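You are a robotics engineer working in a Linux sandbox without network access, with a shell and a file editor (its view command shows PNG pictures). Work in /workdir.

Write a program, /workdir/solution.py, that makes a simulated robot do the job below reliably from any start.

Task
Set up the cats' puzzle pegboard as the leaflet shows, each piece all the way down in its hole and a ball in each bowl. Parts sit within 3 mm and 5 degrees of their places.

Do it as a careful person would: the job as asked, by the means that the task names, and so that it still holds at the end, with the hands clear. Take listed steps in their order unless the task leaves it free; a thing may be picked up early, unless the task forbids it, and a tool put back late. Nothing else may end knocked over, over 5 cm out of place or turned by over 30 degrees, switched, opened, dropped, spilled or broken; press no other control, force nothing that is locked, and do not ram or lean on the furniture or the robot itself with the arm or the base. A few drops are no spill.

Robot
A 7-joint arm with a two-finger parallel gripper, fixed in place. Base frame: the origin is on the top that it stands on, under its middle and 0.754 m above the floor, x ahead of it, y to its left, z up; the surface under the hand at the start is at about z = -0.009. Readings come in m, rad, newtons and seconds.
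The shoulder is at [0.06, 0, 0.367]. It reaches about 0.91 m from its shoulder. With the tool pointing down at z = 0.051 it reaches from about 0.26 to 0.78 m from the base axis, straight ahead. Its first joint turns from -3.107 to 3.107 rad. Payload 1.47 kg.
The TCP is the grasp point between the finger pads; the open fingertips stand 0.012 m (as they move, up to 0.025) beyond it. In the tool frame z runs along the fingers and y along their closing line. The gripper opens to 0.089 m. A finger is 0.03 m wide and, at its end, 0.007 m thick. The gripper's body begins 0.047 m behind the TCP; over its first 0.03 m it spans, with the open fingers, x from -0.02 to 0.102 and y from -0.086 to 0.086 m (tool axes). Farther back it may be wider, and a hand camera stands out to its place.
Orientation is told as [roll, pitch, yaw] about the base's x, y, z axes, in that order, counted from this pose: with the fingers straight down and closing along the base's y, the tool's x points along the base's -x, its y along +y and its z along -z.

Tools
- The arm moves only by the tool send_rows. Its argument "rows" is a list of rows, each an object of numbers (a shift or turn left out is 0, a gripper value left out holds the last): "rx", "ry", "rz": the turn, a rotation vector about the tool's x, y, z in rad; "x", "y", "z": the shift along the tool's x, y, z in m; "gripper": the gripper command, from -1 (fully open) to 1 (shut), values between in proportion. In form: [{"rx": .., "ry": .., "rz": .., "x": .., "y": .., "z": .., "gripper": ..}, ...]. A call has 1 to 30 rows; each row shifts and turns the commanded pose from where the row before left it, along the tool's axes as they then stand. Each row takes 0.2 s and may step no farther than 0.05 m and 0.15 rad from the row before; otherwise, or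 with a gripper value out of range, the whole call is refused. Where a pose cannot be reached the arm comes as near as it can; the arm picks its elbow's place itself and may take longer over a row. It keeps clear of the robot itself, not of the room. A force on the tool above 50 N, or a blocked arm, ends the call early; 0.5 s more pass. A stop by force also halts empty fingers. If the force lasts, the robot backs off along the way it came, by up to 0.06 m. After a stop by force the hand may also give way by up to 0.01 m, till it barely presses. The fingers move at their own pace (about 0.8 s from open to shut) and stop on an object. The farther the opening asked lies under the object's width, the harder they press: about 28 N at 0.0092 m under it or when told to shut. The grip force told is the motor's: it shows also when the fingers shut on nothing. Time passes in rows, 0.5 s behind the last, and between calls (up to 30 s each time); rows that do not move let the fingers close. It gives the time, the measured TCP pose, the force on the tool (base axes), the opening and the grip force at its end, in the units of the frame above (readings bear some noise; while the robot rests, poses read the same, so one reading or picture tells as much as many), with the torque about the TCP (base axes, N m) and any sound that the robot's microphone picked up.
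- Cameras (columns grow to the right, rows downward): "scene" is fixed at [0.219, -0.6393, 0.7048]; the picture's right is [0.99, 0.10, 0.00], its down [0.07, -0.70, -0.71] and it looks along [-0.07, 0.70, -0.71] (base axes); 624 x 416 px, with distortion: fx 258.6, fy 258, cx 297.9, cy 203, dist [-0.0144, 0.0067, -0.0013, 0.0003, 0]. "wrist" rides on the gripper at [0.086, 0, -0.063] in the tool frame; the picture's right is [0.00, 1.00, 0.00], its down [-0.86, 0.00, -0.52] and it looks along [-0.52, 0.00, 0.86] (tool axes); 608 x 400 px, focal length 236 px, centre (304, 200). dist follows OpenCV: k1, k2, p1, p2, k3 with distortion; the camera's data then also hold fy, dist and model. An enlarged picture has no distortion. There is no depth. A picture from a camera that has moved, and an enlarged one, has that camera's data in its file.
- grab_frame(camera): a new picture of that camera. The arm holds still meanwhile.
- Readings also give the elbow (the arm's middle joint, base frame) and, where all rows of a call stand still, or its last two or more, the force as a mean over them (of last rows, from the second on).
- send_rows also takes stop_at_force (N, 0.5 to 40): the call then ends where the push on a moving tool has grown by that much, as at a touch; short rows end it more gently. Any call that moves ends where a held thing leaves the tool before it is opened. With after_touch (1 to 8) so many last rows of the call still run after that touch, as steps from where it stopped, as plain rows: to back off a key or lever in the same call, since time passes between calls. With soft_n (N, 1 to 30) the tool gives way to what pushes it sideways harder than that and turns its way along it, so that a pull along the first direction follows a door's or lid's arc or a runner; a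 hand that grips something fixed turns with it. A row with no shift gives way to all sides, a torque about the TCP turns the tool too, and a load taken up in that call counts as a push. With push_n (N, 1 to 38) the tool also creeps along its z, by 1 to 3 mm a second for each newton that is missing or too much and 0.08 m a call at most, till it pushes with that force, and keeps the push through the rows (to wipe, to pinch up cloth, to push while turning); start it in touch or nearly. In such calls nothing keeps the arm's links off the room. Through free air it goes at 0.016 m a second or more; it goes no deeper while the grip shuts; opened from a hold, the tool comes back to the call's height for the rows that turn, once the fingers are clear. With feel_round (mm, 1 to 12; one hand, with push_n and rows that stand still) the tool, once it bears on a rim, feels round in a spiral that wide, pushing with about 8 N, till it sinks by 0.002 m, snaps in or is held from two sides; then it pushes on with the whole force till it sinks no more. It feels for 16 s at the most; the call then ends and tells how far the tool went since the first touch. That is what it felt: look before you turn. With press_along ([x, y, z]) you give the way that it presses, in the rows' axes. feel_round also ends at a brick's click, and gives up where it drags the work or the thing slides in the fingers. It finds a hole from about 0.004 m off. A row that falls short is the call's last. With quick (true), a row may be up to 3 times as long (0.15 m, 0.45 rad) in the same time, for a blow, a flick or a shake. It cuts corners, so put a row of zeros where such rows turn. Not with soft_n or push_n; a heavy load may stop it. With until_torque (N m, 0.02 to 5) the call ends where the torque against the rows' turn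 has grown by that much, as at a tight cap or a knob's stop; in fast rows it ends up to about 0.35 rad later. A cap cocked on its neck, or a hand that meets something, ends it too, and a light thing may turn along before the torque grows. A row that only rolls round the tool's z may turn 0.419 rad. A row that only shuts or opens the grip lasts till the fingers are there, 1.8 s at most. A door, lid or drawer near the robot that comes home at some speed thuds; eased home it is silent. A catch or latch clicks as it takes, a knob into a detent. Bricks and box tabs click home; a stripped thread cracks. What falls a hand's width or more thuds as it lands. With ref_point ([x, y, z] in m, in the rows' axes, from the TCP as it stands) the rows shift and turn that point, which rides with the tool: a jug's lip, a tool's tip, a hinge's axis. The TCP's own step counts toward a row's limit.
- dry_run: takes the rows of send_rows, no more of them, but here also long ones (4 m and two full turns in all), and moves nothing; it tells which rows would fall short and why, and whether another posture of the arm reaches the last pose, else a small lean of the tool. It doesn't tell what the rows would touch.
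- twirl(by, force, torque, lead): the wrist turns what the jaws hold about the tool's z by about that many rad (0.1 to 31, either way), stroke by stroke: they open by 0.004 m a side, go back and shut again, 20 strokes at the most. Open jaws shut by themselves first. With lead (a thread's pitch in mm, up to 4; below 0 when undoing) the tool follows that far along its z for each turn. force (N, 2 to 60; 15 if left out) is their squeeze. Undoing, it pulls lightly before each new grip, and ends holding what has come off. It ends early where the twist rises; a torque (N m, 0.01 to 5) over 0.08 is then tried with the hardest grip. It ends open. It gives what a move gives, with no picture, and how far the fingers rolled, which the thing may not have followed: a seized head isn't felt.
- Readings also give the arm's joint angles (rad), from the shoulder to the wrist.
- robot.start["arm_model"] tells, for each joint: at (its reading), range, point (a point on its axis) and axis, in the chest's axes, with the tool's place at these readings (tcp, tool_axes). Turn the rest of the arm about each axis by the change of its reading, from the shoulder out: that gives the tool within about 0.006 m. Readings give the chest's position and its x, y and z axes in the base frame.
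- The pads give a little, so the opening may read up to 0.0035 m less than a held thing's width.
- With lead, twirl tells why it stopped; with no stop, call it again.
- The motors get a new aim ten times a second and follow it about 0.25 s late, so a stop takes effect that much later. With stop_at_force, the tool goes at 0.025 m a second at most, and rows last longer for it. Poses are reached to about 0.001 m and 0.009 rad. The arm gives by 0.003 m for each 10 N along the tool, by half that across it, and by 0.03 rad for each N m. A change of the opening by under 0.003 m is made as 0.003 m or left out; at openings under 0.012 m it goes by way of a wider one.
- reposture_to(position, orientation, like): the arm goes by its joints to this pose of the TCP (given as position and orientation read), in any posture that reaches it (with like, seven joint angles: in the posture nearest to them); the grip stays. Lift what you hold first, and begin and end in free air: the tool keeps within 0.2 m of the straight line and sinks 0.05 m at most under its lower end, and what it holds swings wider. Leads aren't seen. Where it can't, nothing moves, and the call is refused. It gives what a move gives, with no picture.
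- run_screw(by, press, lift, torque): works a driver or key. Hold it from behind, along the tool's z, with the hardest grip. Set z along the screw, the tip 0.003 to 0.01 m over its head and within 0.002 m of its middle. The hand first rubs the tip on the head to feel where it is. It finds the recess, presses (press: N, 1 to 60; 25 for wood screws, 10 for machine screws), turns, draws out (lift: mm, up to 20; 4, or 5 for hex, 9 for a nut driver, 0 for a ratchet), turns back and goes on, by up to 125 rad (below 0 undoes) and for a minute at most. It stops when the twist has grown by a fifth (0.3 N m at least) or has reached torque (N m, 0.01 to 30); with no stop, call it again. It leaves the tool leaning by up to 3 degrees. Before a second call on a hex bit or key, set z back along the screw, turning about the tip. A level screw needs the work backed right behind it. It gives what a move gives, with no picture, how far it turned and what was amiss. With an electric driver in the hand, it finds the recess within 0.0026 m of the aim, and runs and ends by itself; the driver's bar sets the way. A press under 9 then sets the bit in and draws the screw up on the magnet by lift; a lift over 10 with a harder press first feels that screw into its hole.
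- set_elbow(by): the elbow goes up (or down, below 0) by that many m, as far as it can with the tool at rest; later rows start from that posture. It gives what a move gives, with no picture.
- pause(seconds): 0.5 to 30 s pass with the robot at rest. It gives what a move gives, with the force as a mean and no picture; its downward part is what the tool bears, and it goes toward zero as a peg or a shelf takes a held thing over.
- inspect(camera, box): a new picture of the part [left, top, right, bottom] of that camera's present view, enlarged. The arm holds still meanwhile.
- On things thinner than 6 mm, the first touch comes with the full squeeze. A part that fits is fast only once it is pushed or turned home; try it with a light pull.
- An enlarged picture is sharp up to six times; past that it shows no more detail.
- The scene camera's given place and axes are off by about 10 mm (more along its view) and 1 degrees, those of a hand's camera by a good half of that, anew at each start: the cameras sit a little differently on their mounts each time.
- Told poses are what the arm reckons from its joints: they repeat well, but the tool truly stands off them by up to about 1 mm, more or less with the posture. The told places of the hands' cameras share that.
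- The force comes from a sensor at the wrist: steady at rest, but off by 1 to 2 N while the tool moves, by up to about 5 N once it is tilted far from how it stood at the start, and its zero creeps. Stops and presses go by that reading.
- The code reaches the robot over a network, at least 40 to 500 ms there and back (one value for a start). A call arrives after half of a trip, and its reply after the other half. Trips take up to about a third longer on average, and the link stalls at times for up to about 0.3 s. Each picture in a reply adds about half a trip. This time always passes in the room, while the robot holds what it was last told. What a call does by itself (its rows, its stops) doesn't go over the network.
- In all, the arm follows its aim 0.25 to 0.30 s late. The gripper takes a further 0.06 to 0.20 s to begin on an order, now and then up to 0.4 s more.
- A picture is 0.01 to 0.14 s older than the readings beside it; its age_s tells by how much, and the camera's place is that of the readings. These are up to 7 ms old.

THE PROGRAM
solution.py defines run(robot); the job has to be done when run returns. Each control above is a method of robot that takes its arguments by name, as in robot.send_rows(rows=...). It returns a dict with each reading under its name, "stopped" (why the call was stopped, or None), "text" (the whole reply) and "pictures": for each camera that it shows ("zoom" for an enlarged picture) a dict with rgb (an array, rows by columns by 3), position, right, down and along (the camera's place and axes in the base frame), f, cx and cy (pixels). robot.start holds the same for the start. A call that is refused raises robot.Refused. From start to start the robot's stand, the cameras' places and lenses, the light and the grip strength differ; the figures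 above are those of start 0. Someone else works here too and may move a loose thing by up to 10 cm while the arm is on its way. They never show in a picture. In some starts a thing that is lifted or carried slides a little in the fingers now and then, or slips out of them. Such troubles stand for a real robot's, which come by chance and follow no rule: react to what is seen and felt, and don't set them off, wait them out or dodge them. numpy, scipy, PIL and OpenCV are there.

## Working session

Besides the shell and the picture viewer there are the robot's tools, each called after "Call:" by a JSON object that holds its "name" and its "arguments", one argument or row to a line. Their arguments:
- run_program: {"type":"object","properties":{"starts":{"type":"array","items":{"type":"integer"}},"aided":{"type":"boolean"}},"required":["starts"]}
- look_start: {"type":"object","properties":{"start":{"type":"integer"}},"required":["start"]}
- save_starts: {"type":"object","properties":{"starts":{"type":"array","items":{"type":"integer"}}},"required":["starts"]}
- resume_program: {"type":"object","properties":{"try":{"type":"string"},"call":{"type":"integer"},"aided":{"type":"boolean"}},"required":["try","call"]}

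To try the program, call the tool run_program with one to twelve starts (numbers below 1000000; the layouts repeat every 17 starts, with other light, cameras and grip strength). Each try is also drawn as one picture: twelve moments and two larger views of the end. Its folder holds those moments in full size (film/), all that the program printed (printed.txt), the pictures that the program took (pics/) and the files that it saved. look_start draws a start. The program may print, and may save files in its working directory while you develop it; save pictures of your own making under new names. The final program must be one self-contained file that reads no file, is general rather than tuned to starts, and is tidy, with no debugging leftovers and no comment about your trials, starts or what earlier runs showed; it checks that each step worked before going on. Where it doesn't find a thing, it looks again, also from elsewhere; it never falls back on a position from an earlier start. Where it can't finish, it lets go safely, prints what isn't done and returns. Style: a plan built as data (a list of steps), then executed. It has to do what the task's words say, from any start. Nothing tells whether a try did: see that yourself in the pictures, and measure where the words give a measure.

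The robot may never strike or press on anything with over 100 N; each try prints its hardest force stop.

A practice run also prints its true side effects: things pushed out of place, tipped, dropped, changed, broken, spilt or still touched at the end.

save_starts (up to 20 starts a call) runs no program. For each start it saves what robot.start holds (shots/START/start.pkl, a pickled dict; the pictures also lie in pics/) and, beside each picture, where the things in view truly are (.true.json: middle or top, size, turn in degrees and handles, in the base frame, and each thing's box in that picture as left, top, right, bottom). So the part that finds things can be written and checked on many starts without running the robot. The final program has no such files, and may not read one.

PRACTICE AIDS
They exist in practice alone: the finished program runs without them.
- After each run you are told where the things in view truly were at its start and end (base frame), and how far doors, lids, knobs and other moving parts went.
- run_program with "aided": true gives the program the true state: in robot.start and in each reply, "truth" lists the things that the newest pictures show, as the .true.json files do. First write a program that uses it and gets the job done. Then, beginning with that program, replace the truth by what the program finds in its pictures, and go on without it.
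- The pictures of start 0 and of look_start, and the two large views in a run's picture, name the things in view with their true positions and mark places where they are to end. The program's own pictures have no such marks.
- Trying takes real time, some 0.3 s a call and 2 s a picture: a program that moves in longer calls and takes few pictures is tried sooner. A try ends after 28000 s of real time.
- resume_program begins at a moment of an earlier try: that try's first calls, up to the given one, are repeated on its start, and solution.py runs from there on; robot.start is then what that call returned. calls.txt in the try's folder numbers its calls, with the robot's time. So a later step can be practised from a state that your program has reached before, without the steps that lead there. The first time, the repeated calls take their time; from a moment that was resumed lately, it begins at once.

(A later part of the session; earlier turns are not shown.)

```bash
cd /workdir && cat src/45_leaflet.py src/50_plan.py src/55_grasp.py
```

```text
# ---------------------------------------------------------------- the leaflet

BOARD_CORNERS = box(*zip(BOARD_LOW[:2], BOARD_HIGH[:2]), [0])[[0, 2, 3, 1]]


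def drawn_at(corners, points):
    """Where points of the board lie in a drawing of it that has these corners."""
    mapping = cv2.getPerspectiveTransform(np.float32(BOARD_CORNERS[:, :2]), np.float32(corners))
    flat = cv2.perspectiveTransform(np.reshape(points[..., :2], (1, -1, 2)), mapping)
    return flat.reshape(points.shape[:-1] + (2,))


def four_corners(contour):
    """The corners of a four-sided contour, from straight lines along its sides; None for other shapes."""
    hull = cv2.convexHull(contour, clockwise=True)
    rough = cv2.approxPolyDP(hull, 0.04 * cv2.arcLength(hull, True), True)[:, 0].astype(float)
    if len(rough) != 4 or cv2.contourArea(contour) < 0.85 * cv2.contourArea(hull):
        return None
    points, lines = contour[:, 0].astype(np.float32), []
    for a, b in zip(rough, np.roll(rough, -1, axis=0)):
        place = ((points - a) @ (1, 1j)) / ((b - a) @ (1, 1j))
        side = points[(abs(place.imag) < 0.07) & (abs(place.real - 0.5) < 0.42)]
        if len(side) < 5:
            return None
        dx, dy, x, y = cv2.fitLine(side, cv2.DIST_L1, 0, 0.01, 0.01).ravel()
        lines.append((dy, -dx, dx * y - dy * x))
    corners = np.cross(np.roll(lines, 1, axis=0), lines)
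    return corners[:, :2] / corners[:, 2:] if abs(corners[:, 2]).min() > 0.2 else None


def board_drawings(view):
    """Corners of the tinted four-sided drawings that have a paw stripe, starting at the stripe's left end."""
    stripe = box(np.linspace(-0.16, 0.16, 60), STRIPE_Y + np.array([-0.005, 0, 0.005]), [0])
    for palest in (0.18, 0.15, 0.21, 0.12, 0.24, 0.09, 0.27):
        tinted = cv2.morphologyEx(np.uint8(view.hue_and_saturation[1] > palest), cv2.MORPH_OPEN, disc(1))
        for contour in cv2.findContours(tinted, cv2.RETR_LIST, cv2.CHAIN_APPROX_NONE)[0]:
            corners = four_corners(contour) if cv2.contourArea(contour) > 400 else None
            for k in range(0 if corners is None else 4):
                if sample(view.tint(PURPLE), drawn_at(np.roll(corners, k, axis=0), stripe)).mean() > 0.4:
                    yield np.roll(corners, k, axis=0)


def likely_drawings(view):
    """Pixels around which colours from the whole kit crowd together, as they do in print."""
    shares = [cv2.GaussianBlur(view.tint(colour), (0, 0), 20) for colour in (ORANGE, BLUE, TEAL, RED)]
    crowding = np.prod(np.minimum(shares, 0.04) / 0.04, axis=0)
    for _ in range(3):
        _, most, _, pixel = cv2.minMaxLoc(crowding)
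        if most > 1e-5:
            yield np.array(pixel, float)
        cv2.circle(crowding, pixel, 50, 0, -1)


@dataclass(eq=False)
class Place:
    """Where a piece belongs, in the board's frame."""
    kind: Kind
    pose: np.ndarray

    def __str__(self):
        column, row = divmod(np.argmin(norm(HOLES - self.pose[:3, 3], axis=1)), ROWS)
        return f"{self.kind.name} at column {column + 1}, row {row + 1}"


def seats(kind):
    """All places that the board has for a kind of piece."""
    level = BALL_IN_BOWL - PEG_LENGTH if kind is BALL else -PEG_LENGTH
    poses = [frame(hole + level * Z, turn(yaw * Z)) for hole in HOLES for yaw in (0, np.pi / 2)[:1 + kind.is_long]]
    return [Place(kind, pose) for pose in poses
            if all(np.all(abs(apply(pose, x * X)[:2]) < HOLES[-1, :2] + MM) for x in kind.pegs)]


def read_drawing(view, corners):
    """The places that a plan view shows; None unless every hole in it is either taken or plainly empty."""
    def ring(radius):
        return lathe([(radius / MM, 0)], sides=24)

    places = []
    for kind in KINDS:
        marks = np.vstack([ring(share * kind.high[0]) for share in ((0.7, 0.8) if kind is BOWL else (0.2, 0.5, 0.8))])
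        if kind.is_long:
            marks = np.array([(x, rib_wave(x), 0) for x in np.linspace(-0.042, 0.042, 29)])
        shares = [(sample(view.tint(kind.colour), drawn_at(corners, apply(place.pose, marks))).mean(), place)
                  for place in seats(kind)]
        least = max(0.25, 0.8 * max(share for share, _ in shares)) if kind.is_long else 0.4
        places += [place for share, place in shares if share > least]
    for hole in HOLES:
        middle, around = (np.median(sample(view.rgb, drawn_at(corners, hole + ring(r)))) for r in (0.002, 0.009))
        covers = [place for place in places if place.kind is not BALL
                  and np.all(abs(apply(inverse(place.pose), hole)[:2]) < place.kind.high[:2])]
        if len(covers) > 1 or not covers and middle > 0.7 * around:
            return None
    return places


def drawing_pose(view, corners):
    """Where the leaflet's plan view is, from its printed size."""
    _, rotation, position = cv2.solvePnP(PRINT_SCALE * BOARD_CORNERS, np.array(corners, float), view.matrix, None,
                                         flags=cv2.SOLVEPNP_IPPE)
    return view.pose @ frame(position.ravel(), turn(rotation.ravel()))


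# ---------------------------------------------------------------- room to move

ABOVE_ALL = 0.27


@dataclass
class World:
    """What is known of the table: the board, the leaflet's stand, the pieces and their collars."""
    board: np.ndarray
    leaflet: np.ndarray = None
    pieces: list = field(default_factory=list)
    collars: list = field(default_factory=list)

    @property
    def mat(self):
        return self.board[2, 3] + BOARD_LOW[2]

    def without(self, piece):
        return replace(self, pieces=[other for other in self.pieces if other is not piece])

    def solids(self):
        return self.pieces + self.collars + [Piece(BOARD, self.board)]

    def ground_under(self, point):
        on_board = box_distance(apply(inverse(self.board), point)[:2], BOARD_LOW[:2], BOARD_HIGH[:2]) < 0
        return self.board[2, 3] if on_board else self.mat

    def is_open_table(self, point, eye):
        """Whether a point lies near the board and is not a drawing on the leaflet as seen from the eye."""
        eye, ends = apply(inverse(self.leaflet), eye), apply(inverse(self.leaflet), [point])
        return norm(point - self.board[:3, 3]) < 0.7 and not pierced(faces(box(*zip(LEAFLET_LOW, LEAFLET_HIGH))), eye, ends)[0]

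    def height_over_ground(self, points):
        return min(points[:, 2].min() - self.mat,
                   box_distance(apply(inverse(self.board), points), BOARD_LOW, BOARD_HIGH).min())

    def clearance(self, points, ignore=()):
        """Least distance from the points to the pieces, the leaflet and the robot's stand."""
        least = min(box_distance(points, PLATE_LOW, PLATE_HIGH).min(),
                    norm(points[:, :2] - SHOULDER[:2], axis=1).min() - 0.066)
        if self.leaflet is None:
            least = min(least, points[:, 2].min() - self.mat - ABOVE_ALL)
        else:
            least = min(least, box_distance(apply(inverse(self.leaflet), points), LEAFLET_LOW, LEAFLET_HIGH).min())
        low, high = points.min(axis=0), points.max(axis=0)
        for piece in self.pieces + self.collars:
            middle, reach = piece.middle, piece.kind.size + 0.02
            if piece not in ignore and np.all((middle > low - reach) & (middle < high + reach)):
                near = points[np.sum((points - middle) ** 2, axis=1) < reach ** 2]
                if len(near):
                    least = min(least, piece.kind.distance(apply(inverse(piece.pose), near)))
        return least

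    def is_free(self, tool, points, margin, ignore=()):
        """Whether the arm reaches this pose and keeps the points (tool frame) and its wrist clear."""
        held = posture(tool)
        if held is None:
            return False
        points = np.vstack([apply(tool, points), held[1] + WRIST_HOUSING])
        return self.height_over_ground(points) > min(margin, 0.004) and self.clearance(points, ignore) > margin


WRIST_HOUSING = lathe([(65 * np.sin(t), 65 * np.cos(t)) for t in np.linspace(0.2, np.pi - 0.2, 8)], sides=14)


def polar(tool):
    """A tool pose as bearing, radius and height about the first joint, then lean (two numbers) and spin."""
    x, y = tool[:2, 3] - SHOULDER[:2]
    bearing = np.arctan2(y, x)
    rotation = turn(-bearing * Z) @ tool[:3, :3]
    lean = turn_between(-Z, rotation[:, 2])
    upright = turn(-lean) @ rotation
    spin = np.arctan2(upright[1, 0], upright[0, 0])
    held = posture(tool)
    if held is not None:
        spin = wrap(spin + held[2]) - held[2]
    return np.array([bearing, np.hypot(x, y), tool[2, 3], lean[0], lean[1], spin])


def from_polar(bearing, radius, height, lean_x=0.0, lean_y=0.0, spin=0.0):
    position = (SHOULDER[0] + radius * np.cos(bearing), radius * np.sin(bearing), height)
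    return frame(position, turn(bearing * Z) @ turn((lean_x, lean_y, 0)) @ turn(spin * Z) @ CAMERA_OUTWARD)


def route(world, start, end, points, ignore=()):
    """A free way up, across and down again for the hand and its load, as low as is safe; or None."""
    a, b = polar(start), polar(end)
    count = int(max(1.15 * apart(start, end)[0] / 0.035, (abs(b[0] + b[5] - a[0] - a[5]) + norm((b - a)[3:5])) / 0.13)) + 1
    for lift in (0, 0.015, 0.03, 0.045, 0.06, 0.08, 0.11, 0.15, 0.22):
        floor = min(a[2], b[2]) + lift
        rises = [max(floor - pose[2, 3], 0) for pose in (start, end)]
        if not all(world.is_free(shifted(pose, height * Z), points, 0.0005, ignore)
                   for pose, rise in zip((start, end), rises) for height in np.arange(rise, 0, -0.02)):
            return None
        for arc in (0.5, 1.0, 0.0, 1.6):
            way = []
            for share in np.linspace(0, 1, count + 1):
                pose = from_polar(*(a + share * (b - a)))
                straight = start[:3, 3] + share * (end[:3, 3] - start[:3, 3])
                pose[:3, 3] = straight + arc * (pose[:3, 3] - straight) + np.interp(share, (0, 1), rises) * Z
                from_ends = min(norm((pose - start)[:3, 3]), norm((pose - end)[:3, 3]))
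                if 0 < share < 1 and not world.is_free(pose, points, min(0.014, 0.002 + 0.15 * from_ends), ignore):
                    break
                way.append(pose)
            else:
                return way[0 if rises[0] else 1:] + ([end] if rises[1] else [])
    return None


def viewpoints(world, target, distance, direction=-Z, spin=0.0):
    """Free tool poses from which the hand camera sees a point, nearest to the wanted line of sight first."""
    bearing = np.arctan2(target[1], target[0] - SHOULDER[0])
    options = []
    slants = [np.zeros(3)] + [s * turn((bearing + k * np.pi / 4) * Z) @ Y for s in (0.25, 0.5, 0.8) for k in range(8)]
    for slant, twist, off_axis, scale in itertools.product(slants, (0, -0.5, 0.5, -1.1, 1.1), (0.1, 0.35), (1, 1.3)):
        sight = turn(slant) @ direction
        in_tool = CAMERA_MOUNT[:3, :3] @ turn(off_axis * X) @ Z
        rotation = turn((bearing + spin + twist) * Z) @ CAMERA_OUTWARD
        rotation = turn(turn_between(-Z, sight)) @ turn(turn_between(rotation @ in_tool, -Z)) @ rotation
        pose = frame(target - scale * distance * sight - rotation @ CAMERA_MOUNT[:3, 3], rotation)
        options.append((2 * norm(slant) + 0.4 * abs(twist) + off_axis + 1.5 * scale, pose))
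    for _, pose in sorted(options, key=lambda option: option[0]):
        held = posture(pose)
        if held and held[0] < 0.4 and pose[2, 3] > world.mat + 0.08 and world.is_free(pose, hand_points(89), 0.018):
            yield pose


# ---------------------------------------------------------------- grasps

@dataclass(eq=False)
class Grasp:
    """A way to hold a piece: the tool's pose in the piece's frame and the width between the pads."""
    tool: np.ndarray
    width: float
    cost: float


def between_pads(tip, points):
    """Which points lie between the pads, whose ends have their middle at the pose `tip`."""
    x, _, z = apply(inverse(tip), points).T
    return (abs(x) < PAD_HALF_WIDTH) & (z < 0) & (z > -PAD_LENGTH)


def round_hold(kind, tip):
    """The pads' pose, their distance and the grasp's weakness on a round piece; None where it would not hold."""
    width, low, high = kind.waist
    band = np.outer(np.arange(low + MM / 2, high, MM), Z)
    held = np.mean([between_pads(tip, band + aside * X).sum() for aside in (-2 * MM, 2 * MM)])
    aside = abs(apply(inverse(tip), band.mean(axis=0))[0])
    return (tip, width, 1.5 * max(1 - held / min(len(band), 18), 0) + 20 * aside) if held >= 4 else None


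def tunnel_hold(kind, tip):
    angles = np.linspace(0, np.pi, 135)
    arch = np.c_[0.04 * np.cos(angles), 0 * angles, PEG_LENGTH + 0.0455 * np.sin(angles)]
    held = arch[between_pads(nudged(tip, (0, 0, -0.004, 0, 0, 0)), arch) & between_pads(tip, arch)]
    return (tip, 2 * kind.high[1], max(1 - len(held) / 30, 0) + 20 * abs(held[:, 0].mean())) if len(held) > 15 else None


def rib_hold(kind, tip):
    """A wavy rib twists until it is narrowest between the pads, so the hand takes that twist beforehand."""
    side = box(np.arange(-0.05, 0.0505, MM), [0], np.arange(0.015, 0.038, 2 * MM))
    held = side[between_pads(tip, side)]
    if len(held) < 120:
        return None
    x = np.unique(held[:, 0])
    twists = np.arange(-0.5, 0.5, 0.01)
    across = np.outer(np.cos(twists), rib_wave(x)) - np.outer(np.sin(twists), x - tip[0, 3])
    widths = np.ptp(across, axis=1) + 0.012 * np.cos(twists)
    best = 10 + np.argmin(widths[10:-10])
    lever = (min(widths[best - 10], widths[best + 10]) - widths[best]) / 0.1
    twist = turn(twists[best] * Z)
    tip = frame(tip[:3, 3] + twist @ Y * (across[best].max() + across[best].min()) / 2, twist @ tip[:3, :3])
    weakness = max(1 - len(held) / 300, 0) + 20 * abs(held[:, 0].mean()) + 100 * max(0.005 - lever, 0)
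    return (tip, widths[best], weakness) if lever > 0.001 else None


@lru_cache(maxsize=None)
def grasps(kind):
    """The grasps of a kind of piece, best first. All close across the piece's y; they lean and sit differently."""
    if kind is BALL:
        return [Grasp(frame((aside, 0, fingertip(2 * BALL_RADIUS) - depth), CAMERA_OUTWARD), 2 * BALL_RADIUS, cost)
                for aside, depth, cost in ((0, 0.008, 0), (0.005, 0.006, 0.4), (-0.005, 0.006, 0.4),
                                           (0.009, 0.004, 1.0), (-0.009, 0.004, 1.0))]
    hold, best_level = {TUNNEL: (tunnel_hold, 0.036), RIB: (rib_hold, 0.016), TOADSTOOL: (round_hold, 0.028),
                        BOWL: (round_hold, 0.024)}.get(kind, (round_hold, 0.016))
    found = []
    for lean in np.radians(np.arange(-60, 61, 10)):
        for x, level in itertools.product(np.arange(-0.048, 0.049, 0.004), np.arange(0.008, 0.049, 0.004)):
            tip = frame((x, 0, level + PAD_HALF_WIDTH * abs(np.sin(lean))), turn(lean * Y) @ CAMERA_OUTWARD)
            held = hold(kind, tip)
            if held:
                tip, width, weakness = held
                tool = tip @ frame(-fingertip(width) * Z)
                if kind.distance(apply(tool, housing_points())) > 0.006:
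                    cost = weakness + 1.3 * lean ** 2 + 15 * abs(level - best_level) + 1.5 * (level < 0.014)
                    found.append(Grasp(tool, width, cost))
    return sorted(found, key=lambda grasp: grasp.cost)


def alike_poses(kind, pose):
    """Poses in which a piece looks the same as in this one."""
    if kind.is_long:
        return [pose, pose @ frame(rotation=turn(np.pi * Z))]
    outward = np.arctan2(pose[1, 3], pose[0, 3] - SHOULDER[0])
    spins = [turn(k * np.pi / 12 * Z) for k in range(24)]
    if kind is BALL:
        return [frame(pose[:3, 3], turn(outward * Z) @ spin @ turn(lean * Y))
                for spin in spins for lean in (0, 0.3, -0.3, 0.55, -0.55, 0.75, -0.75, 0.9, -0.9)]
    x, y, _ = pose[:3, :3].T @ (turn(outward * Z) @ X if abs(pose[2, 2]) > 0.995 else Z)
    return [pose @ frame(rotation=turn(np.arctan2(y, x) * Z) @ spin) for spin in spins]


@dataclass
class Stand:
    """Where the hand takes or leaves a piece, how wide it opens there, and from where it comes."""
    tool: np.ndarray
    opening: float
    above: np.ndarray
    cost: float


def way_out(world, tool, points, ignore):
    """A pose clear above the pieces that the hand reaches from this one in a straight line, or None."""
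    rise = max(world.mat + 0.085 - apply(tool, points)[:, 2].min(), 0.02)
    back = -tool[:3, 2]
    for direction in (unit(back + Z), back, Z):
        shift = direction * rise / max(direction[2], 0.4)
        if all(world.is_free(shifted(tool, share * shift), points, 0.0015, ignore) for share in (0.12, 0.25, 0.45, 0.7, 1)):
            return shifted(tool, shift)
    return None


def best_stand(world, piece, grasp, plays, refused):
    """The easiest stand for a grasp on a piece, with the widest of these plays that fits; or None."""
    options = []
    for pose in alike_poses(piece.kind, piece.pose):
        tool = pose @ grasp.tool
        held = posture(tool) if tool[2, 2] < -0.45 and abs(tool[2, 1]) < 0.3 else None
        if held and not any(norm((tool - other)[:3] * (1, 1, 1, 10)) < 0.15 for other in refused):
            options.append((held[0] + (1 + tool[2, 2]) * (3 if piece.kind is BALL else 0.5), tool))
    shut, best = hand_points(round(grasp.width / MM)), None
    for strain, tool in sorted(options, key=lambda option: option[0]):
        if best and strain >= best.cost:
            break
        if not world.is_free(tool, shut, 0.002, [piece]):
            continue
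        for play in plays:
            opening = min(grasp.width + 2 * play, FULL_OPENING)
            points = hand_points(round(opening / MM))
            room = world.clearance(apply(tool, points), [piece])
            cost = strain + 80 * max(0.009 - room, 0) + 40 * (plays[0] - play)
            if room > 0.002 and (not best or cost < best.cost):
                above = way_out(world, tool, points, [piece] if play < 0.004 else [])
                if above is not None:
                    best = Stand(tool, opening, above, cost)
    return best


def release_pose(kind, seat, grasp):
    """Where a piece is let go: on its seat, or as near as the fingers' ends allow."""
    lowest = apply(grasp.tool, finger_parts(grasp.width)[0])[:, 2].min()
    rim = BOWL.high[2] - BALL_IN_BOWL if kind is BALL else PEG_LENGTH
    return shifted(seat, max(rim + 0.0025 - lowest, 0) * Z)


@dataclass
class Transfer:
    piece: Piece
    grasp: Grasp
    pick: Stand
    drop: Stand

    @property
    def cost(self):
        return self.grasp.cost + self.pick.cost + self.drop.cost + self.piece.failures


PICK_PLAYS, DROP_PLAYS = (0.008, 0.005, 0.003), (0.004, 0.0025)


def best_transfer(world, pieces, seat, refused):
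    """The easiest way to bring one of these pieces to a seat in a single grasp, or None."""
    kind, best = pieces[0].kind, None
    for grasp in grasps(kind):
        if best and grasp.cost + 0.5 * (best.cost - best.grasp.cost) > best.cost:
            break
        for piece in pieces:
            pick = best_stand(world, piece, grasp, PICK_PLAYS, refused)
            if pick and (not best or grasp.cost + pick.cost + piece.failures < best.cost):
                drop = best_stand(world.without(piece), Piece(kind, release_pose(kind, seat, grasp)), grasp, DROP_PLAYS, refused)
                if drop and (not best or Transfer(piece, grasp, pick, drop).cost < best.cost):
                    best = Transfer(piece, grasp, pick, drop)
    return best


def carrying_way(world, transfer):
    """The way of a piece from just out of its collar to just over its seat, or None."""
    grasp = transfer.grasp
    points = np.vstack([hand_points(round(grasp.width / MM)), apply(inverse(grasp.tool), transfer.piece.kind.points)])
    start, end = shifted(transfer.pick.tool, 0.018 * Z), shifted(transfer.drop.tool, (PEG_LENGTH + HOVER) * Z)
    way = route(world.without(transfer.piece), start, end, points)
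    return way and [start] + way
```

```bash
cd /workdir && cat mk.sh dev/tail.py dev/rec.py dev/viz.py dev/show.py dev/kit.py dev/simplan.py dev/e6.py; ls runs
```

```text
#!/bin/sh
cd /workdir; cat src/*.py "$@" dev/tail.py > solution.py


# ---- development recorder
import pickle as _pk, time as _tm, traceback as _tb
np.set_printoptions(suppress=True, linewidth=200)
_KNOWN={'time_s','position','orientation','wrist_force','wrist_torque','finger_gap','finger_force','joint angles','elbow',"joints allow a turn about the tool's z of",'chest position','chest axes','mean force'}
_LOG=[]; _REC=[]
def dbg(*a):
    _LOG.append(f"[{len(_REC)}] "+" ".join(str(x) for x in a))
_print=print
def print(*a):
    dbg("PRINT",*a)
class _Rec:
    def __init__(s,r): s._r=r; s.start=r.start; s.Refused=r.Refused; s.truth=r.start.get('truth')
    def __getattr__(s,n):
        def f(**k):
            try: r=getattr(s._r,n)(**k)
            except s.Refused as e:
                _REC.append((n,k,'refused '+str(e))); raise
            _REC.append((n,k,r))
            if r.get('pictures'): s.truth=r.get('truth')
            if n in('send_rows','pause','reposture_to','set_elbow'):
                ex=[l[:110] for l in r['text'].split('\n') if l.split(':')[0] not in _KNOWN and 'changed by as much' not in l]
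                if ex: dbg('>>',r['time_s'],ex)
            return r
        return f
_run=run
def run(robot):
    global _ROBOT
    t=_tm.time(); c=_tm.process_time(); _ROBOT=_Rec(robot)
    try: _run(_ROBOT)
    except Exception: dbg('CRASH',_tb.format_exc()); _print('CRASH')
    dbg('real',round(_tm.time()-t),'cpu',round(_tm.process_time()-c))
    open('log.txt','w').write('\n'.join(_LOG)+'\n')
    def slim(r):
        if isinstance(r,dict) and r.get('pictures'):
            r=dict(r); r['pictures']={k:{a:(int(b.astype(np.int64).sum()) if a=='rgb' else b) for a,b in v.items()} for k,v in r['pictures'].items()}
        return r
    _pk.dump((slim(robot.start),[(n,k,slim(r)) for n,k,r in _REC]),open('rec.pkl','wb'))
    _print('\n'.join([l[:160] for l in _LOG if 'PRINT' in l][-4:]))
"""load(run) -> (start, calls); calls = [(name, kwargs, reply)], pictures re-attached from pics/ by checksum"""
import pickle,glob,numpy as np
from PIL import Image
def load(run):
    start,calls=pickle.load(open(f'{run}/rec.pkl','rb'))
    ims={}
    for f in glob.glob(f'{run}/pics/*.png'):
        a=np.array(Image.open(f).convert('RGB')); ims[int(a.astype(np.int64).sum())]=(a,f)
    for r in [start]+[c[2] for c in calls]:
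        if isinstance(r,dict):
            for p in (r.get('pictures') or {}).values(): p['rgb'],p['file']=ims.get(p['rgb'],(None,None))
    return start,calls
def views(run,S,corr=None):
    """[(call number, camera, View, truth)]"""
    import re
    start,calls=load(run)
    if corr is None:
        l=[l for l in open(f'{run}/log.txt') if 'calibrate' in l][-1]; x=np.array(l.split('[')[2].split(']')[0].split(),float); corr=x[:6]; board=S.frame(x[6:9],S.turn(x[9]*S.Z))
    class R: pass
    R.start=start; arm=S.Arm(R); out=[]
    for i,(n,k,r) in enumerate(calls):
        if not isinstance(r,dict): continue
        if 'position' in r: arm.reading=r
        if r.get('pictures'):
            p=list(r['pictures'].values())[0]
            v=S.View(p,corr,arm.pose,arm.gap) if k['camera']=='wrist' else S.View(p)
            v.file=p['file']; out.append((i+1,k['camera'],v,r.get('truth')))
    return out,board,start
import cv2,numpy as np
def draw(S,v,items,img=None,sc=1):
    img=cv2.resize(v.rgb[...,::-1],None,fx=sc,fy=sc,interpolation=cv2.INTER_CUBIC) if img is None else img
    for k,p,c in items:
        pts,n=S.outline(v,k.parts,p,3/sc*1.5)
        if len(pts):
            for u in (v.project(S.apply(p,pts))+.5)*sc-.5: img[int(round(u[1])),int(round(u[0]))]=c
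    return img
def sheet(ims,n,out='tmp/m.png'):
    H=max(i.shape[0] for i in ims);W=max(i.shape[1] for i in ims)
    L=[cv2.copyMakeBorder(i,0,H-i.shape[0],0,W-i.shape[1],0) for i in ims]
    while len(L)%n: L.append(L[0]*0)
    cv2.imwrite(out,np.vstack([np.hstack(L[i:i+n]) for i in range(0,len(L),n)]))
"""show.py run call... : montage of the pictures taken at or right before these recorder call numbers"""
import sys; sys.path[:0]=['.','dev']
import rec,viz,cv2,glob
run=glob.glob('runs/'+sys.argv[1]+'*')[0]; sc=float(sys.argv[2]); start,calls=rec.load(run); ims=[]
for c in map(int,sys.argv[3:]):
    i=c-1
    while not(isinstance(calls[i][2],dict) and calls[i][2].get('pictures')): i-=1
    im=list(calls[i][2]['pictures'].values())[0]['rgb'][...,::-1].copy(); im=cv2.resize(im,None,fx=sc,fy=sc,interpolation=cv2.INTER_AREA); cv2.putText(im,str(i+1),(3,14),0,.5,(0,0,255),1); ims.append(im)
viz.sheet(ims,min(len(ims),int(3/sc)))
def kit(S):
    return [(S.RIB,.28,.1),(S.RIB,-.28,.1),(S.TUNNEL,.28,.035)]+[(S.TALL_CONE,x,-.037) for x in(.22,.28,.34)]+[(S.SHORT_CONE,x,-.1) for x in(.22,.28,.34)]+[(S.BOWL,-.228,.03),(S.BOWL,-.304,-.015),(S.BOWL,-.38,.03),(S.TOADSTOOL,-.225,-.045)]+[(S.BALL,x,-.105) for x in(-.255,-.317,-.379)]
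def leaflet(S,board): return board@S.frame((.1261,.2543,.039),S.turn(1.0675*S.X))
import json,glob,numpy as np
def board(S,n):
    T=[t for f in glob.glob(f'/workdir/shots/{n}/**/*.true.json',recursive=True) for t in (lambda j:j if isinstance(j,list) else j['things'])(json.load(open(f)))]
    T=list({str(t['centre']):t for t in T}.values()); A=[];B=[]
    for k in S.KINDS:
        m=[x+1j*y for kk,x,y in kit(S) if kk is k]; o=[t for t in T if t['name']==k.name]
        if len(m)==len(o): A.append(np.mean(m)); B.append(np.mean([t['centre'][0]+1j*t['centre'][1] for t in o]))
    z=[t['foot_top_z'][0] for t in T if 'cone' in t['name'] or 'bowl' in t['name']][0]
    A=np.array(A);B=np.array(B); a=np.angle(np.sum((B-B.mean())*np.conj(A-A.mean()))); c=B.mean()-A.mean()*np.exp(1j*a)
    return S.frame((c.real,c.imag,z+.016),S.turn(a*S.Z))
def places(S):
    L=[(S.TUNNEL,6,0,0),(S.RIB,1,0,0),(S.RIB,3,2,1),(S.TALL_CONE,5,4,0),(S.TALL_CONE,6,3,0),(S.TALL_CONE,7,4,0),(S.SHORT_CONE,4,3,0),(S.SHORT_CONE,5,2,0),(S.SHORT_CONE,7,2,0),(S.TOADSTOOL,2,2,0)]+[(k,c,r,0) for k in (S.BOWL,S.BALL) for c,r in ((0,2),(0,4),(2,4))]
    return [S.Place(k,S.frame(S.HOLES[c*5+r]+((S.BALL_IN_BOWL if k is S.BALL else 0)-.012)*S.Z,S.turn(y*np.pi/2*S.Z))) for k,c,r,y in L]
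def world(S,n):
    b=board(S,n); w=S.World(b,leaflet(S,b))
    for k,x,y in kit(S):
        p=S.Piece(k,b@S.frame((x,y,-.016 if k is not S.BALL else 0.0005))); w.pieces.append(p)
        w.collars+=[S.Piece(S.COLLAR,p.pose@S.frame(u*S.X)) for u in k.pegs]
    return w
import os; os.environ['OPENBLAS_NUM_THREADS']='1'
import sys,time; sys.path[:0]=['.','dev']
import solution as S, kit, numpy as np
t=time.time(); print([len(S.grasps(k)) for k in S.KINDS],time.time()-t)
for n in map(int,sys.argv[1:]):
    w=kit.world(S,n); loose=list(w.pieces); out=''; T=time.time()
    for pl in kit.places(S):
        t=time.time(); seat=w.board@pl.pose
        tr=S.best_transfer(w,[p for p in loose if p.kind is pl.kind],seat,[])
        if tr is None: out+=f' {pl.kind.name[:3]}:NONE({time.time()-t:.0f}s)'; continue
        lean=np.degrees(np.arccos(-tr.pick.tool[2,2]*.999999))
        if tr.cost>.5: out+=f' {pl.kind.name[:3]}:{tr.grasp.cost:.1f}+{tr.pick.cost:.1f}+{tr.drop.cost:.1f}@{lean:.0f}({time.time()-t:.0f}s)'
        loose.remove(tr.piece); tr.piece.pose=seat
    print(n,f'{time.time()-T:.0f}s',out,flush=True)
def fake(job,x,white):
    L=job.lookout; x=np.array(x); L.correction=x[:6]; L.white=np.array(white); b=frame(x[6:9],turn(x[9]*Z)); L.world=World(b,b@frame((.1261,.2543,.039),turn(1.0675*X)))
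    for k,u,v in [(RIB,.28,.1),(RIB,-.28,.1),(TUNNEL,.28,.035)]+[(TALL_CONE,u,-.037) for u in(.22,.28,.34)]+[(SHORT_CONE,u,-.1) for u in(.22,.28,.34)]+[(BOWL,-.228,.03),(BOWL,-.304,-.015),(BOWL,-.38,.03),(TOADSTOOL,-.225,-.045)]+[(BALL,u,-.105) for u in(-.255,-.317,-.379)]:
        p=Piece(k,b@frame((u,v,-.016 if k is not BALL else 0))); L.world.pieces.append(p); L.world.collars+=[Piece(COLLAR,p.pose@frame(a*X)) for a in k.pegs]
    L.rise(bearing_of(b[:3,3]))
def run(robot):
    job=Job(robot); fake(job,[-0.0004,-0.0024,-0.014,-0.0074,0.0046,-0.0056,0.24,-0.1363,0.0162,-2.1548],WHITE)
    H=job.handler; arm=H.arm
    for kind,h in ((SHORT_CONE,27),(TOADSTOOL,12),(BOWL,4)):
        seat=job.world.board@frame(HOLES[h]-.012*Z)
        tr=H.choose([p for p in job.world.pieces if p.kind is kind],seat); H.pick(tr); H.lookout.zoom(v:=H.lookout.view(),v.project(apply(H.piece.pose,kind.corners)),25); H.carry(tr)
        held=H.held; seen=H.sight(seat); H.held=held; home=H.aim(seen); R=(home@held)[:3,:3]
        def state(): return f"{(R.T@(arm.pose@held-seen)[:3,3]/MM).round(1)} F{(R.T@arm.force).round(1)}"
        for o in [(0,0),(.7,0),(-.7,0),(0,.7),(0,-.7),(1.4,0),(-1.4,0),(0,1.4),(0,-1.4),(2.1,0),(-2.1,0)]:
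            p=shifted(home,R@np.array([*o,0])*MM+.015*Z); arm.follow([p],step=.004); s0=state()[:-16]
            q=shifted(p,-.006*Z); arm.follow([q]*4,step=.0015); dbg('PRINT',kind.name,o,s0,'->',state())
            arm.follow([p],step=.004)
        H.sight(seat); H.held=held
        p=shifted(home,R@X*.015+.015*Z); arm.follow([p],step=.004)
        for d in (5,7,9,11,13):
            arm.follow([shifted(p,-d*MM*Z)]*4,step=.001); dbg('PRINT press',d,state())
        arm.follow([shifted(home,.02*Z)],step=.004); H.sight(seat)
        try: H.insert(seat)
        except Setback as e: dbg(e)
        H.let_go(); tr.piece.pose=seat
PROBES=PROBES[:2]
WHITE=[201.5,204,196.6]
002_start1
003_start3
004_start0
004_start4
004_start5
005_start3
006_start3
007_start3
008_start0
008_start16
008_start2
008_start4
008_start7
009_start6
010_start6
011_start6
```

```bash
cd /workdir && ls runs/010_start6 runs/010_start6/film; cut -c1-210 runs/010_start6/log.txt | head -150
```

```text
runs/010_start6:
calls.txt
film
film.png
log.txt
pics
printed.txt
rec.pkl
solution.py

runs/010_start6/film:
00_0s.png
01_40s.png
02_81s.png
03_130s.png
04_201s.png
05_285s.png
06_353s.png
07_500s.png
08_685s.png
09_848s.png
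10_993s.png
11_1103s.png
[11] arched tunnel [0.96 0.88 0.5  0.42 0.42]
[11] wavy rib [0.29 0.23 0.22 0.17 0.17]
[11] tall cone [0.24 0.18 0.   0.   0.  ]
[11] short cone [0. 0. 0. 0. 0.]
[11] toadstool peg [0.36 0.23 0.01 0.   0.  ]
[11] paw bowl [0.32 0.31 0.14 0.12 0.  ]
[11] rattle ball [0.46 0.45 0.05 0.04 0.  ]
[11] arched tunnel [0.94 0.88 0.48 0.47 0.47]
[11] wavy rib [0.25 0.24 0.24 0.19 0.12]
[11] tall cone [0.2  0.19 0.   0.   0.  ]
[11] short cone [0. 0. 0. 0. 0.]
[11] toadstool peg [0.32 0.23 0.04 0.01 0.01]
[11] paw bowl [0.37 0.34 0.17 0.13 0.04]
[11] rattle ball [0.51 0.47 0.05 0.04 0.02]
[11] arched tunnel [1. 1. 1. 1. 1.]
[11] wavy rib [0. 0. 0. 0. 0.]
[11] tall cone [0. 0. 0. 0. 0.]
[11] short cone [0. 0. 0. 0. 0.]
[11] toadstool peg [0.01 0.01 0.01 0.01 0.01]
[11] paw bowl [0. 0. 0. 0. 0.]
[11] rattle ball [0.05 0.02 0.   0.   0.  ]
[11] arched tunnel [0.95 0.87 0.49 0.48 0.48]
[11] wavy rib [0.25 0.24 0.24 0.18 0.14]
[11] tall cone [0.21 0.2  0.   0.   0.  ]
[11] short cone [0. 0. 0. 0. 0.]
[11] toadstool peg [0.31 0.23 0.04 0.01 0.01]
[11] paw bowl [0.37 0.36 0.16 0.13 0.04]
[11] rattle ball [0.52 0.49 0.05 0.04 0.03]
[11] arched tunnel [1. 1. 1. 1. 1.]
[11] wavy rib [0. 0. 0. 0. 0.]
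[11] tall cone [0. 0. 0. 0. 0.]
[11] short cone [0. 0. 0. 0. 0.]
[11] toadstool peg [0.01 0.   0.   0.   0.  ]
[11] paw bowl [0. 0. 0. 0. 0.]
[11] rattle ball [0.04 0.01 0.   0.   0.  ]
[12] arched tunnel [0.95 0.88 0.49 0.44 0.44]
[12] wavy rib [0.29 0.23 0.23 0.17 0.13]
[12] tall cone [0.23 0.18 0.   0.   0.  ]
[12] short cone [0. 0. 0. 0. 0.]
[12] toadstool peg [0.35 0.22 0.02 0.01 0.  ]
[12] paw bowl [0.33 0.31 0.16 0.13 0.01]
[12] rattle ball [0.48 0.45 0.05 0.04 0.  ]
[12] arched tunnel [1. 1. 1. 1. 1.]
[12] wavy rib [0. 0. 0. 0. 0.]
[12] tall cone [0. 0. 0. 0. 0.]
[12] short cone [0. 0. 0. 0. 0.]
[12] toadstool peg [0.01 0.01 0.01 0.01 0.01]
[12] paw bowl [0. 0. 0. 0. 0.]
[12] rattle ball [0.06 0.05 0.04 0.03 0.03]
[12] arched tunnel [0.94 0.88 0.48 0.47 0.47]
[12] wavy rib [0.25 0.25 0.24 0.19 0.12]
[12] tall cone [0.2  0.19 0.   0.   0.  ]
[12] short cone [0. 0. 0. 0. 0.]
[12] toadstool peg [0.32 0.22 0.04 0.01 0.01]
[12] paw bowl [0.37 0.33 0.17 0.13 0.04]
[12] rattle ball [0.51 0.47 0.05 0.04 0.02]
[12] arched tunnel [1. 1. 1. 1. 1.]
[12] wavy rib [0. 0. 0. 0. 0.]
[12] tall cone [0. 0. 0. 0. 0.]
[12] short cone [0. 0. 0. 0. 0.]
[12] toadstool peg [0.01 0.01 0.01 0.01 0.01]
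[12] paw bowl [0. 0. 0. 0. 0.]
[12] rattle ball [0.05 0.03 0.03 0.02 0.02]
[12] arched tunnel [0.95 0.87 0.49 0.48 0.48]
[12] wavy rib [0.25 0.24 0.24 0.18 0.14]
[12] tall cone [0.21 0.2  0.   0.   0.  ]
[12] short cone [0. 0. 0. 0. 0.]
[12] toadstool peg [0.31 0.22 0.04 0.01 0.01]
[12] paw bowl [0.37 0.35 0.17 0.13 0.04]
[12] rattle ball [0.52 0.48 0.05 0.03 0.03]
[12] arched tunnel [1. 1. 1. 1. 1.]
[12] wavy rib [0. 0. 0. 0. 0.]
[12] tall cone [0. 0. 0. 0. 0.]
[12] short cone [0. 0. 0. 0. 0.]
[12] toadstool peg [0.01 0.01 0.01 0.   0.  ]
[12] paw bowl [0. 0. 0. 0. 0.]
[12] rattle ball [0.04 0.01 0.   0.   0.  ]
[13] arched tunnel [1. 1. 1. 1. 1.]
[13] wavy rib [0. 0. 0. 0. 0.]
[13] tall cone [0. 0. 0. 0. 0.]
[13] short cone [0. 0. 0. 0. 0.]
[13] toadstool peg [0.01 0.01 0.01 0.01 0.01]
[13] paw bowl [0. 0. 0. 0. 0.]
[13] rattle ball [0.21 0.14 0.08 0.06 0.05]
[13] arched tunnel [1. 1. 1. 1. 1.]
[13] wavy rib [0. 0. 0. 0. 0.]
[13] tall cone [0. 0. 0. 0. 0.]
[13] short cone [0. 0. 0. 0. 0.]
[13] toadstool peg [0.01 0.01 0.01 0.01 0.01]
[13] paw bowl [0. 0. 0. 0. 0.]
[13] rattle ball [0.19 0.19 0.07 0.07 0.06]
[13] arched tunnel [0.94 0.5  0.25 0.23 0.06]
[13] wavy rib [1.   1.   0.62 0.59 0.59]
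[13] tall cone [0.72 0.72 0.7  0.   0.  ]
[13] short cone [0.89 0.88 0.85 0.   0.  ]
[13] toadstool peg [0.98 0.   0.   0.   0.  ]
[13] paw bowl [0.99 0.92 0.91 0.32 0.31]
[13] rattle ball [0.99 0.93 0.92 0.02 0.  ]
[13] leaflet [[-0.005, -0.877, 0.481], [0.121, 0.264, 0.03]] 16
[16] calibrate [ 0.      0.     -0.     -0.0073  0.003   0.0002  0.241  -0.1289  0.0044 -2.1606] [38] 0.059
[19] calibrate [-0.0015 -0.0067 -0.0069 -0.0069 -0.0009  0.003   0.2408 -0.1382  0.0077 -2.1641] [38, 37] 0.117
[22] calibrate [ 0.0011 -0.0009 -0.0139 -0.0064  0.0019 -0.0016  0.24   -0.1349  0.0166 -2.1589] [38, 37, 33] 0.137
[25] calibrate [-0.0002 -0.0019 -0.0136 -0.0056  0.0052 -0.0068  0.2398 -0.1361  0.016  -2.1535] [38, 37, 33, 40] 0.208
[28] calibrate [-0.0004 -0.0023 -0.0138 -0.0069  0.0043 -0.0008  0.24   -0.1363  0.0161 -2.1596] [38, 37, 33, 40, 36] 0.251
[31] calibrate [-0.0004 -0.0023 -0.014  -0.007   0.0041 -0.0014  0.24   -0.1363  0.0162 -2.159 ] [38, 37, 33, 40, 36, 37] 0.237
[37] calibrate [-0.0004 -0.0024 -0.014  -0.0074  0.0046 -0.0056  0.24   -0.1363  0.0162 -2.1548] [38, 37, 33, 40, 36, 37, 35, 19] 0.224
[37] found wavy rib 0.91 [-0.2802  0.0997 -0.016 ] [0. 0. 1.]
[37] found toadstool peg 1.0 [-0.2249 -0.0452 -0.016 ] [0. 0. 1.]
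[37] found paw bowl 0.88 [-0.3039 -0.0155 -0.016 ] [0. 0. 1.]
[37] found paw bowl 1.0 [-0.2279  0.0296 -0.016 ] [0. 0. 1.]
[37] found paw bowl 0.79 [-0.3795  0.0291 -0.016 ] [0. 0. 1.]
[37] found rattle ball 1.0 [-0.255  -0.1057 -0.    ] [0. 0. 1.]
[37] found rattle ball 0.9 [-0.317 -0.106 -0.   ] [0. 0. 1.]
[37] found rattle ball 0.94 [-0.3794 -0.106  -0.    ] [0. 0. 1.]
[37] found arched tunnel 0.87 [ 0.2802  0.0346 -0.016 ] [0. 0. 1.]
[37] found wavy rib 0.93 [ 0.2803  0.0994 -0.016 ] [0. 0. 1.]
[37] found tall cone 1.0 [ 0.2203 -0.0374 -0.016 ] [0. 0. 1.]
[37] found tall cone 1.0 [ 0.2803 -0.0371 -0.016 ] [0. 0. 1.]
[37] found tall cone 1.0 [ 0.34   -0.0373 -0.016 ] [0. 0. 1.]
[37] found short cone 0.84 [ 0.2205 -0.0994 -0.016 ] [0. 0. 1.]
[37] found short cone 0.91 [ 0.28   -0.0993 -0.016 ] [0. 0. 1.]
[37] found short cone 0.94 [ 0.3396 -0.0995 -0.016 ] [0. 0. 1.]
[38] refused False True
[39] refused False True
[40] refused False True
[41] refused False True
[42] refused False True
[43] refused False True
[44] refused False True
[45] refused False True
[46] refused False True
[47] refused False True
[48] refused False True
[49] refused False True
[50] refused False True
[51] refused False True
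[52] refused False True
[53] refused False True
[54] refused False True
[55] refused False True
[56] refused False True
[57] refused False True
[58] refused False True
[59] refused False True
[60] refused False True
[61] refused False True
[62] refused False True
[62] PRINT arched tunnel at column 7, row 1: no grasp reaches both a piece and its place
[64] transfer wavy rib cost [0.08 0.02 0.01] pick [ 0.1   0.42  0.04 -0.15  0.08  1.07] drop [-0.05  0.17  0.05 -0.16  0.06  1.23]
[68] measure wavy rib 0.94 [-0.6  1.1] 0.002
```

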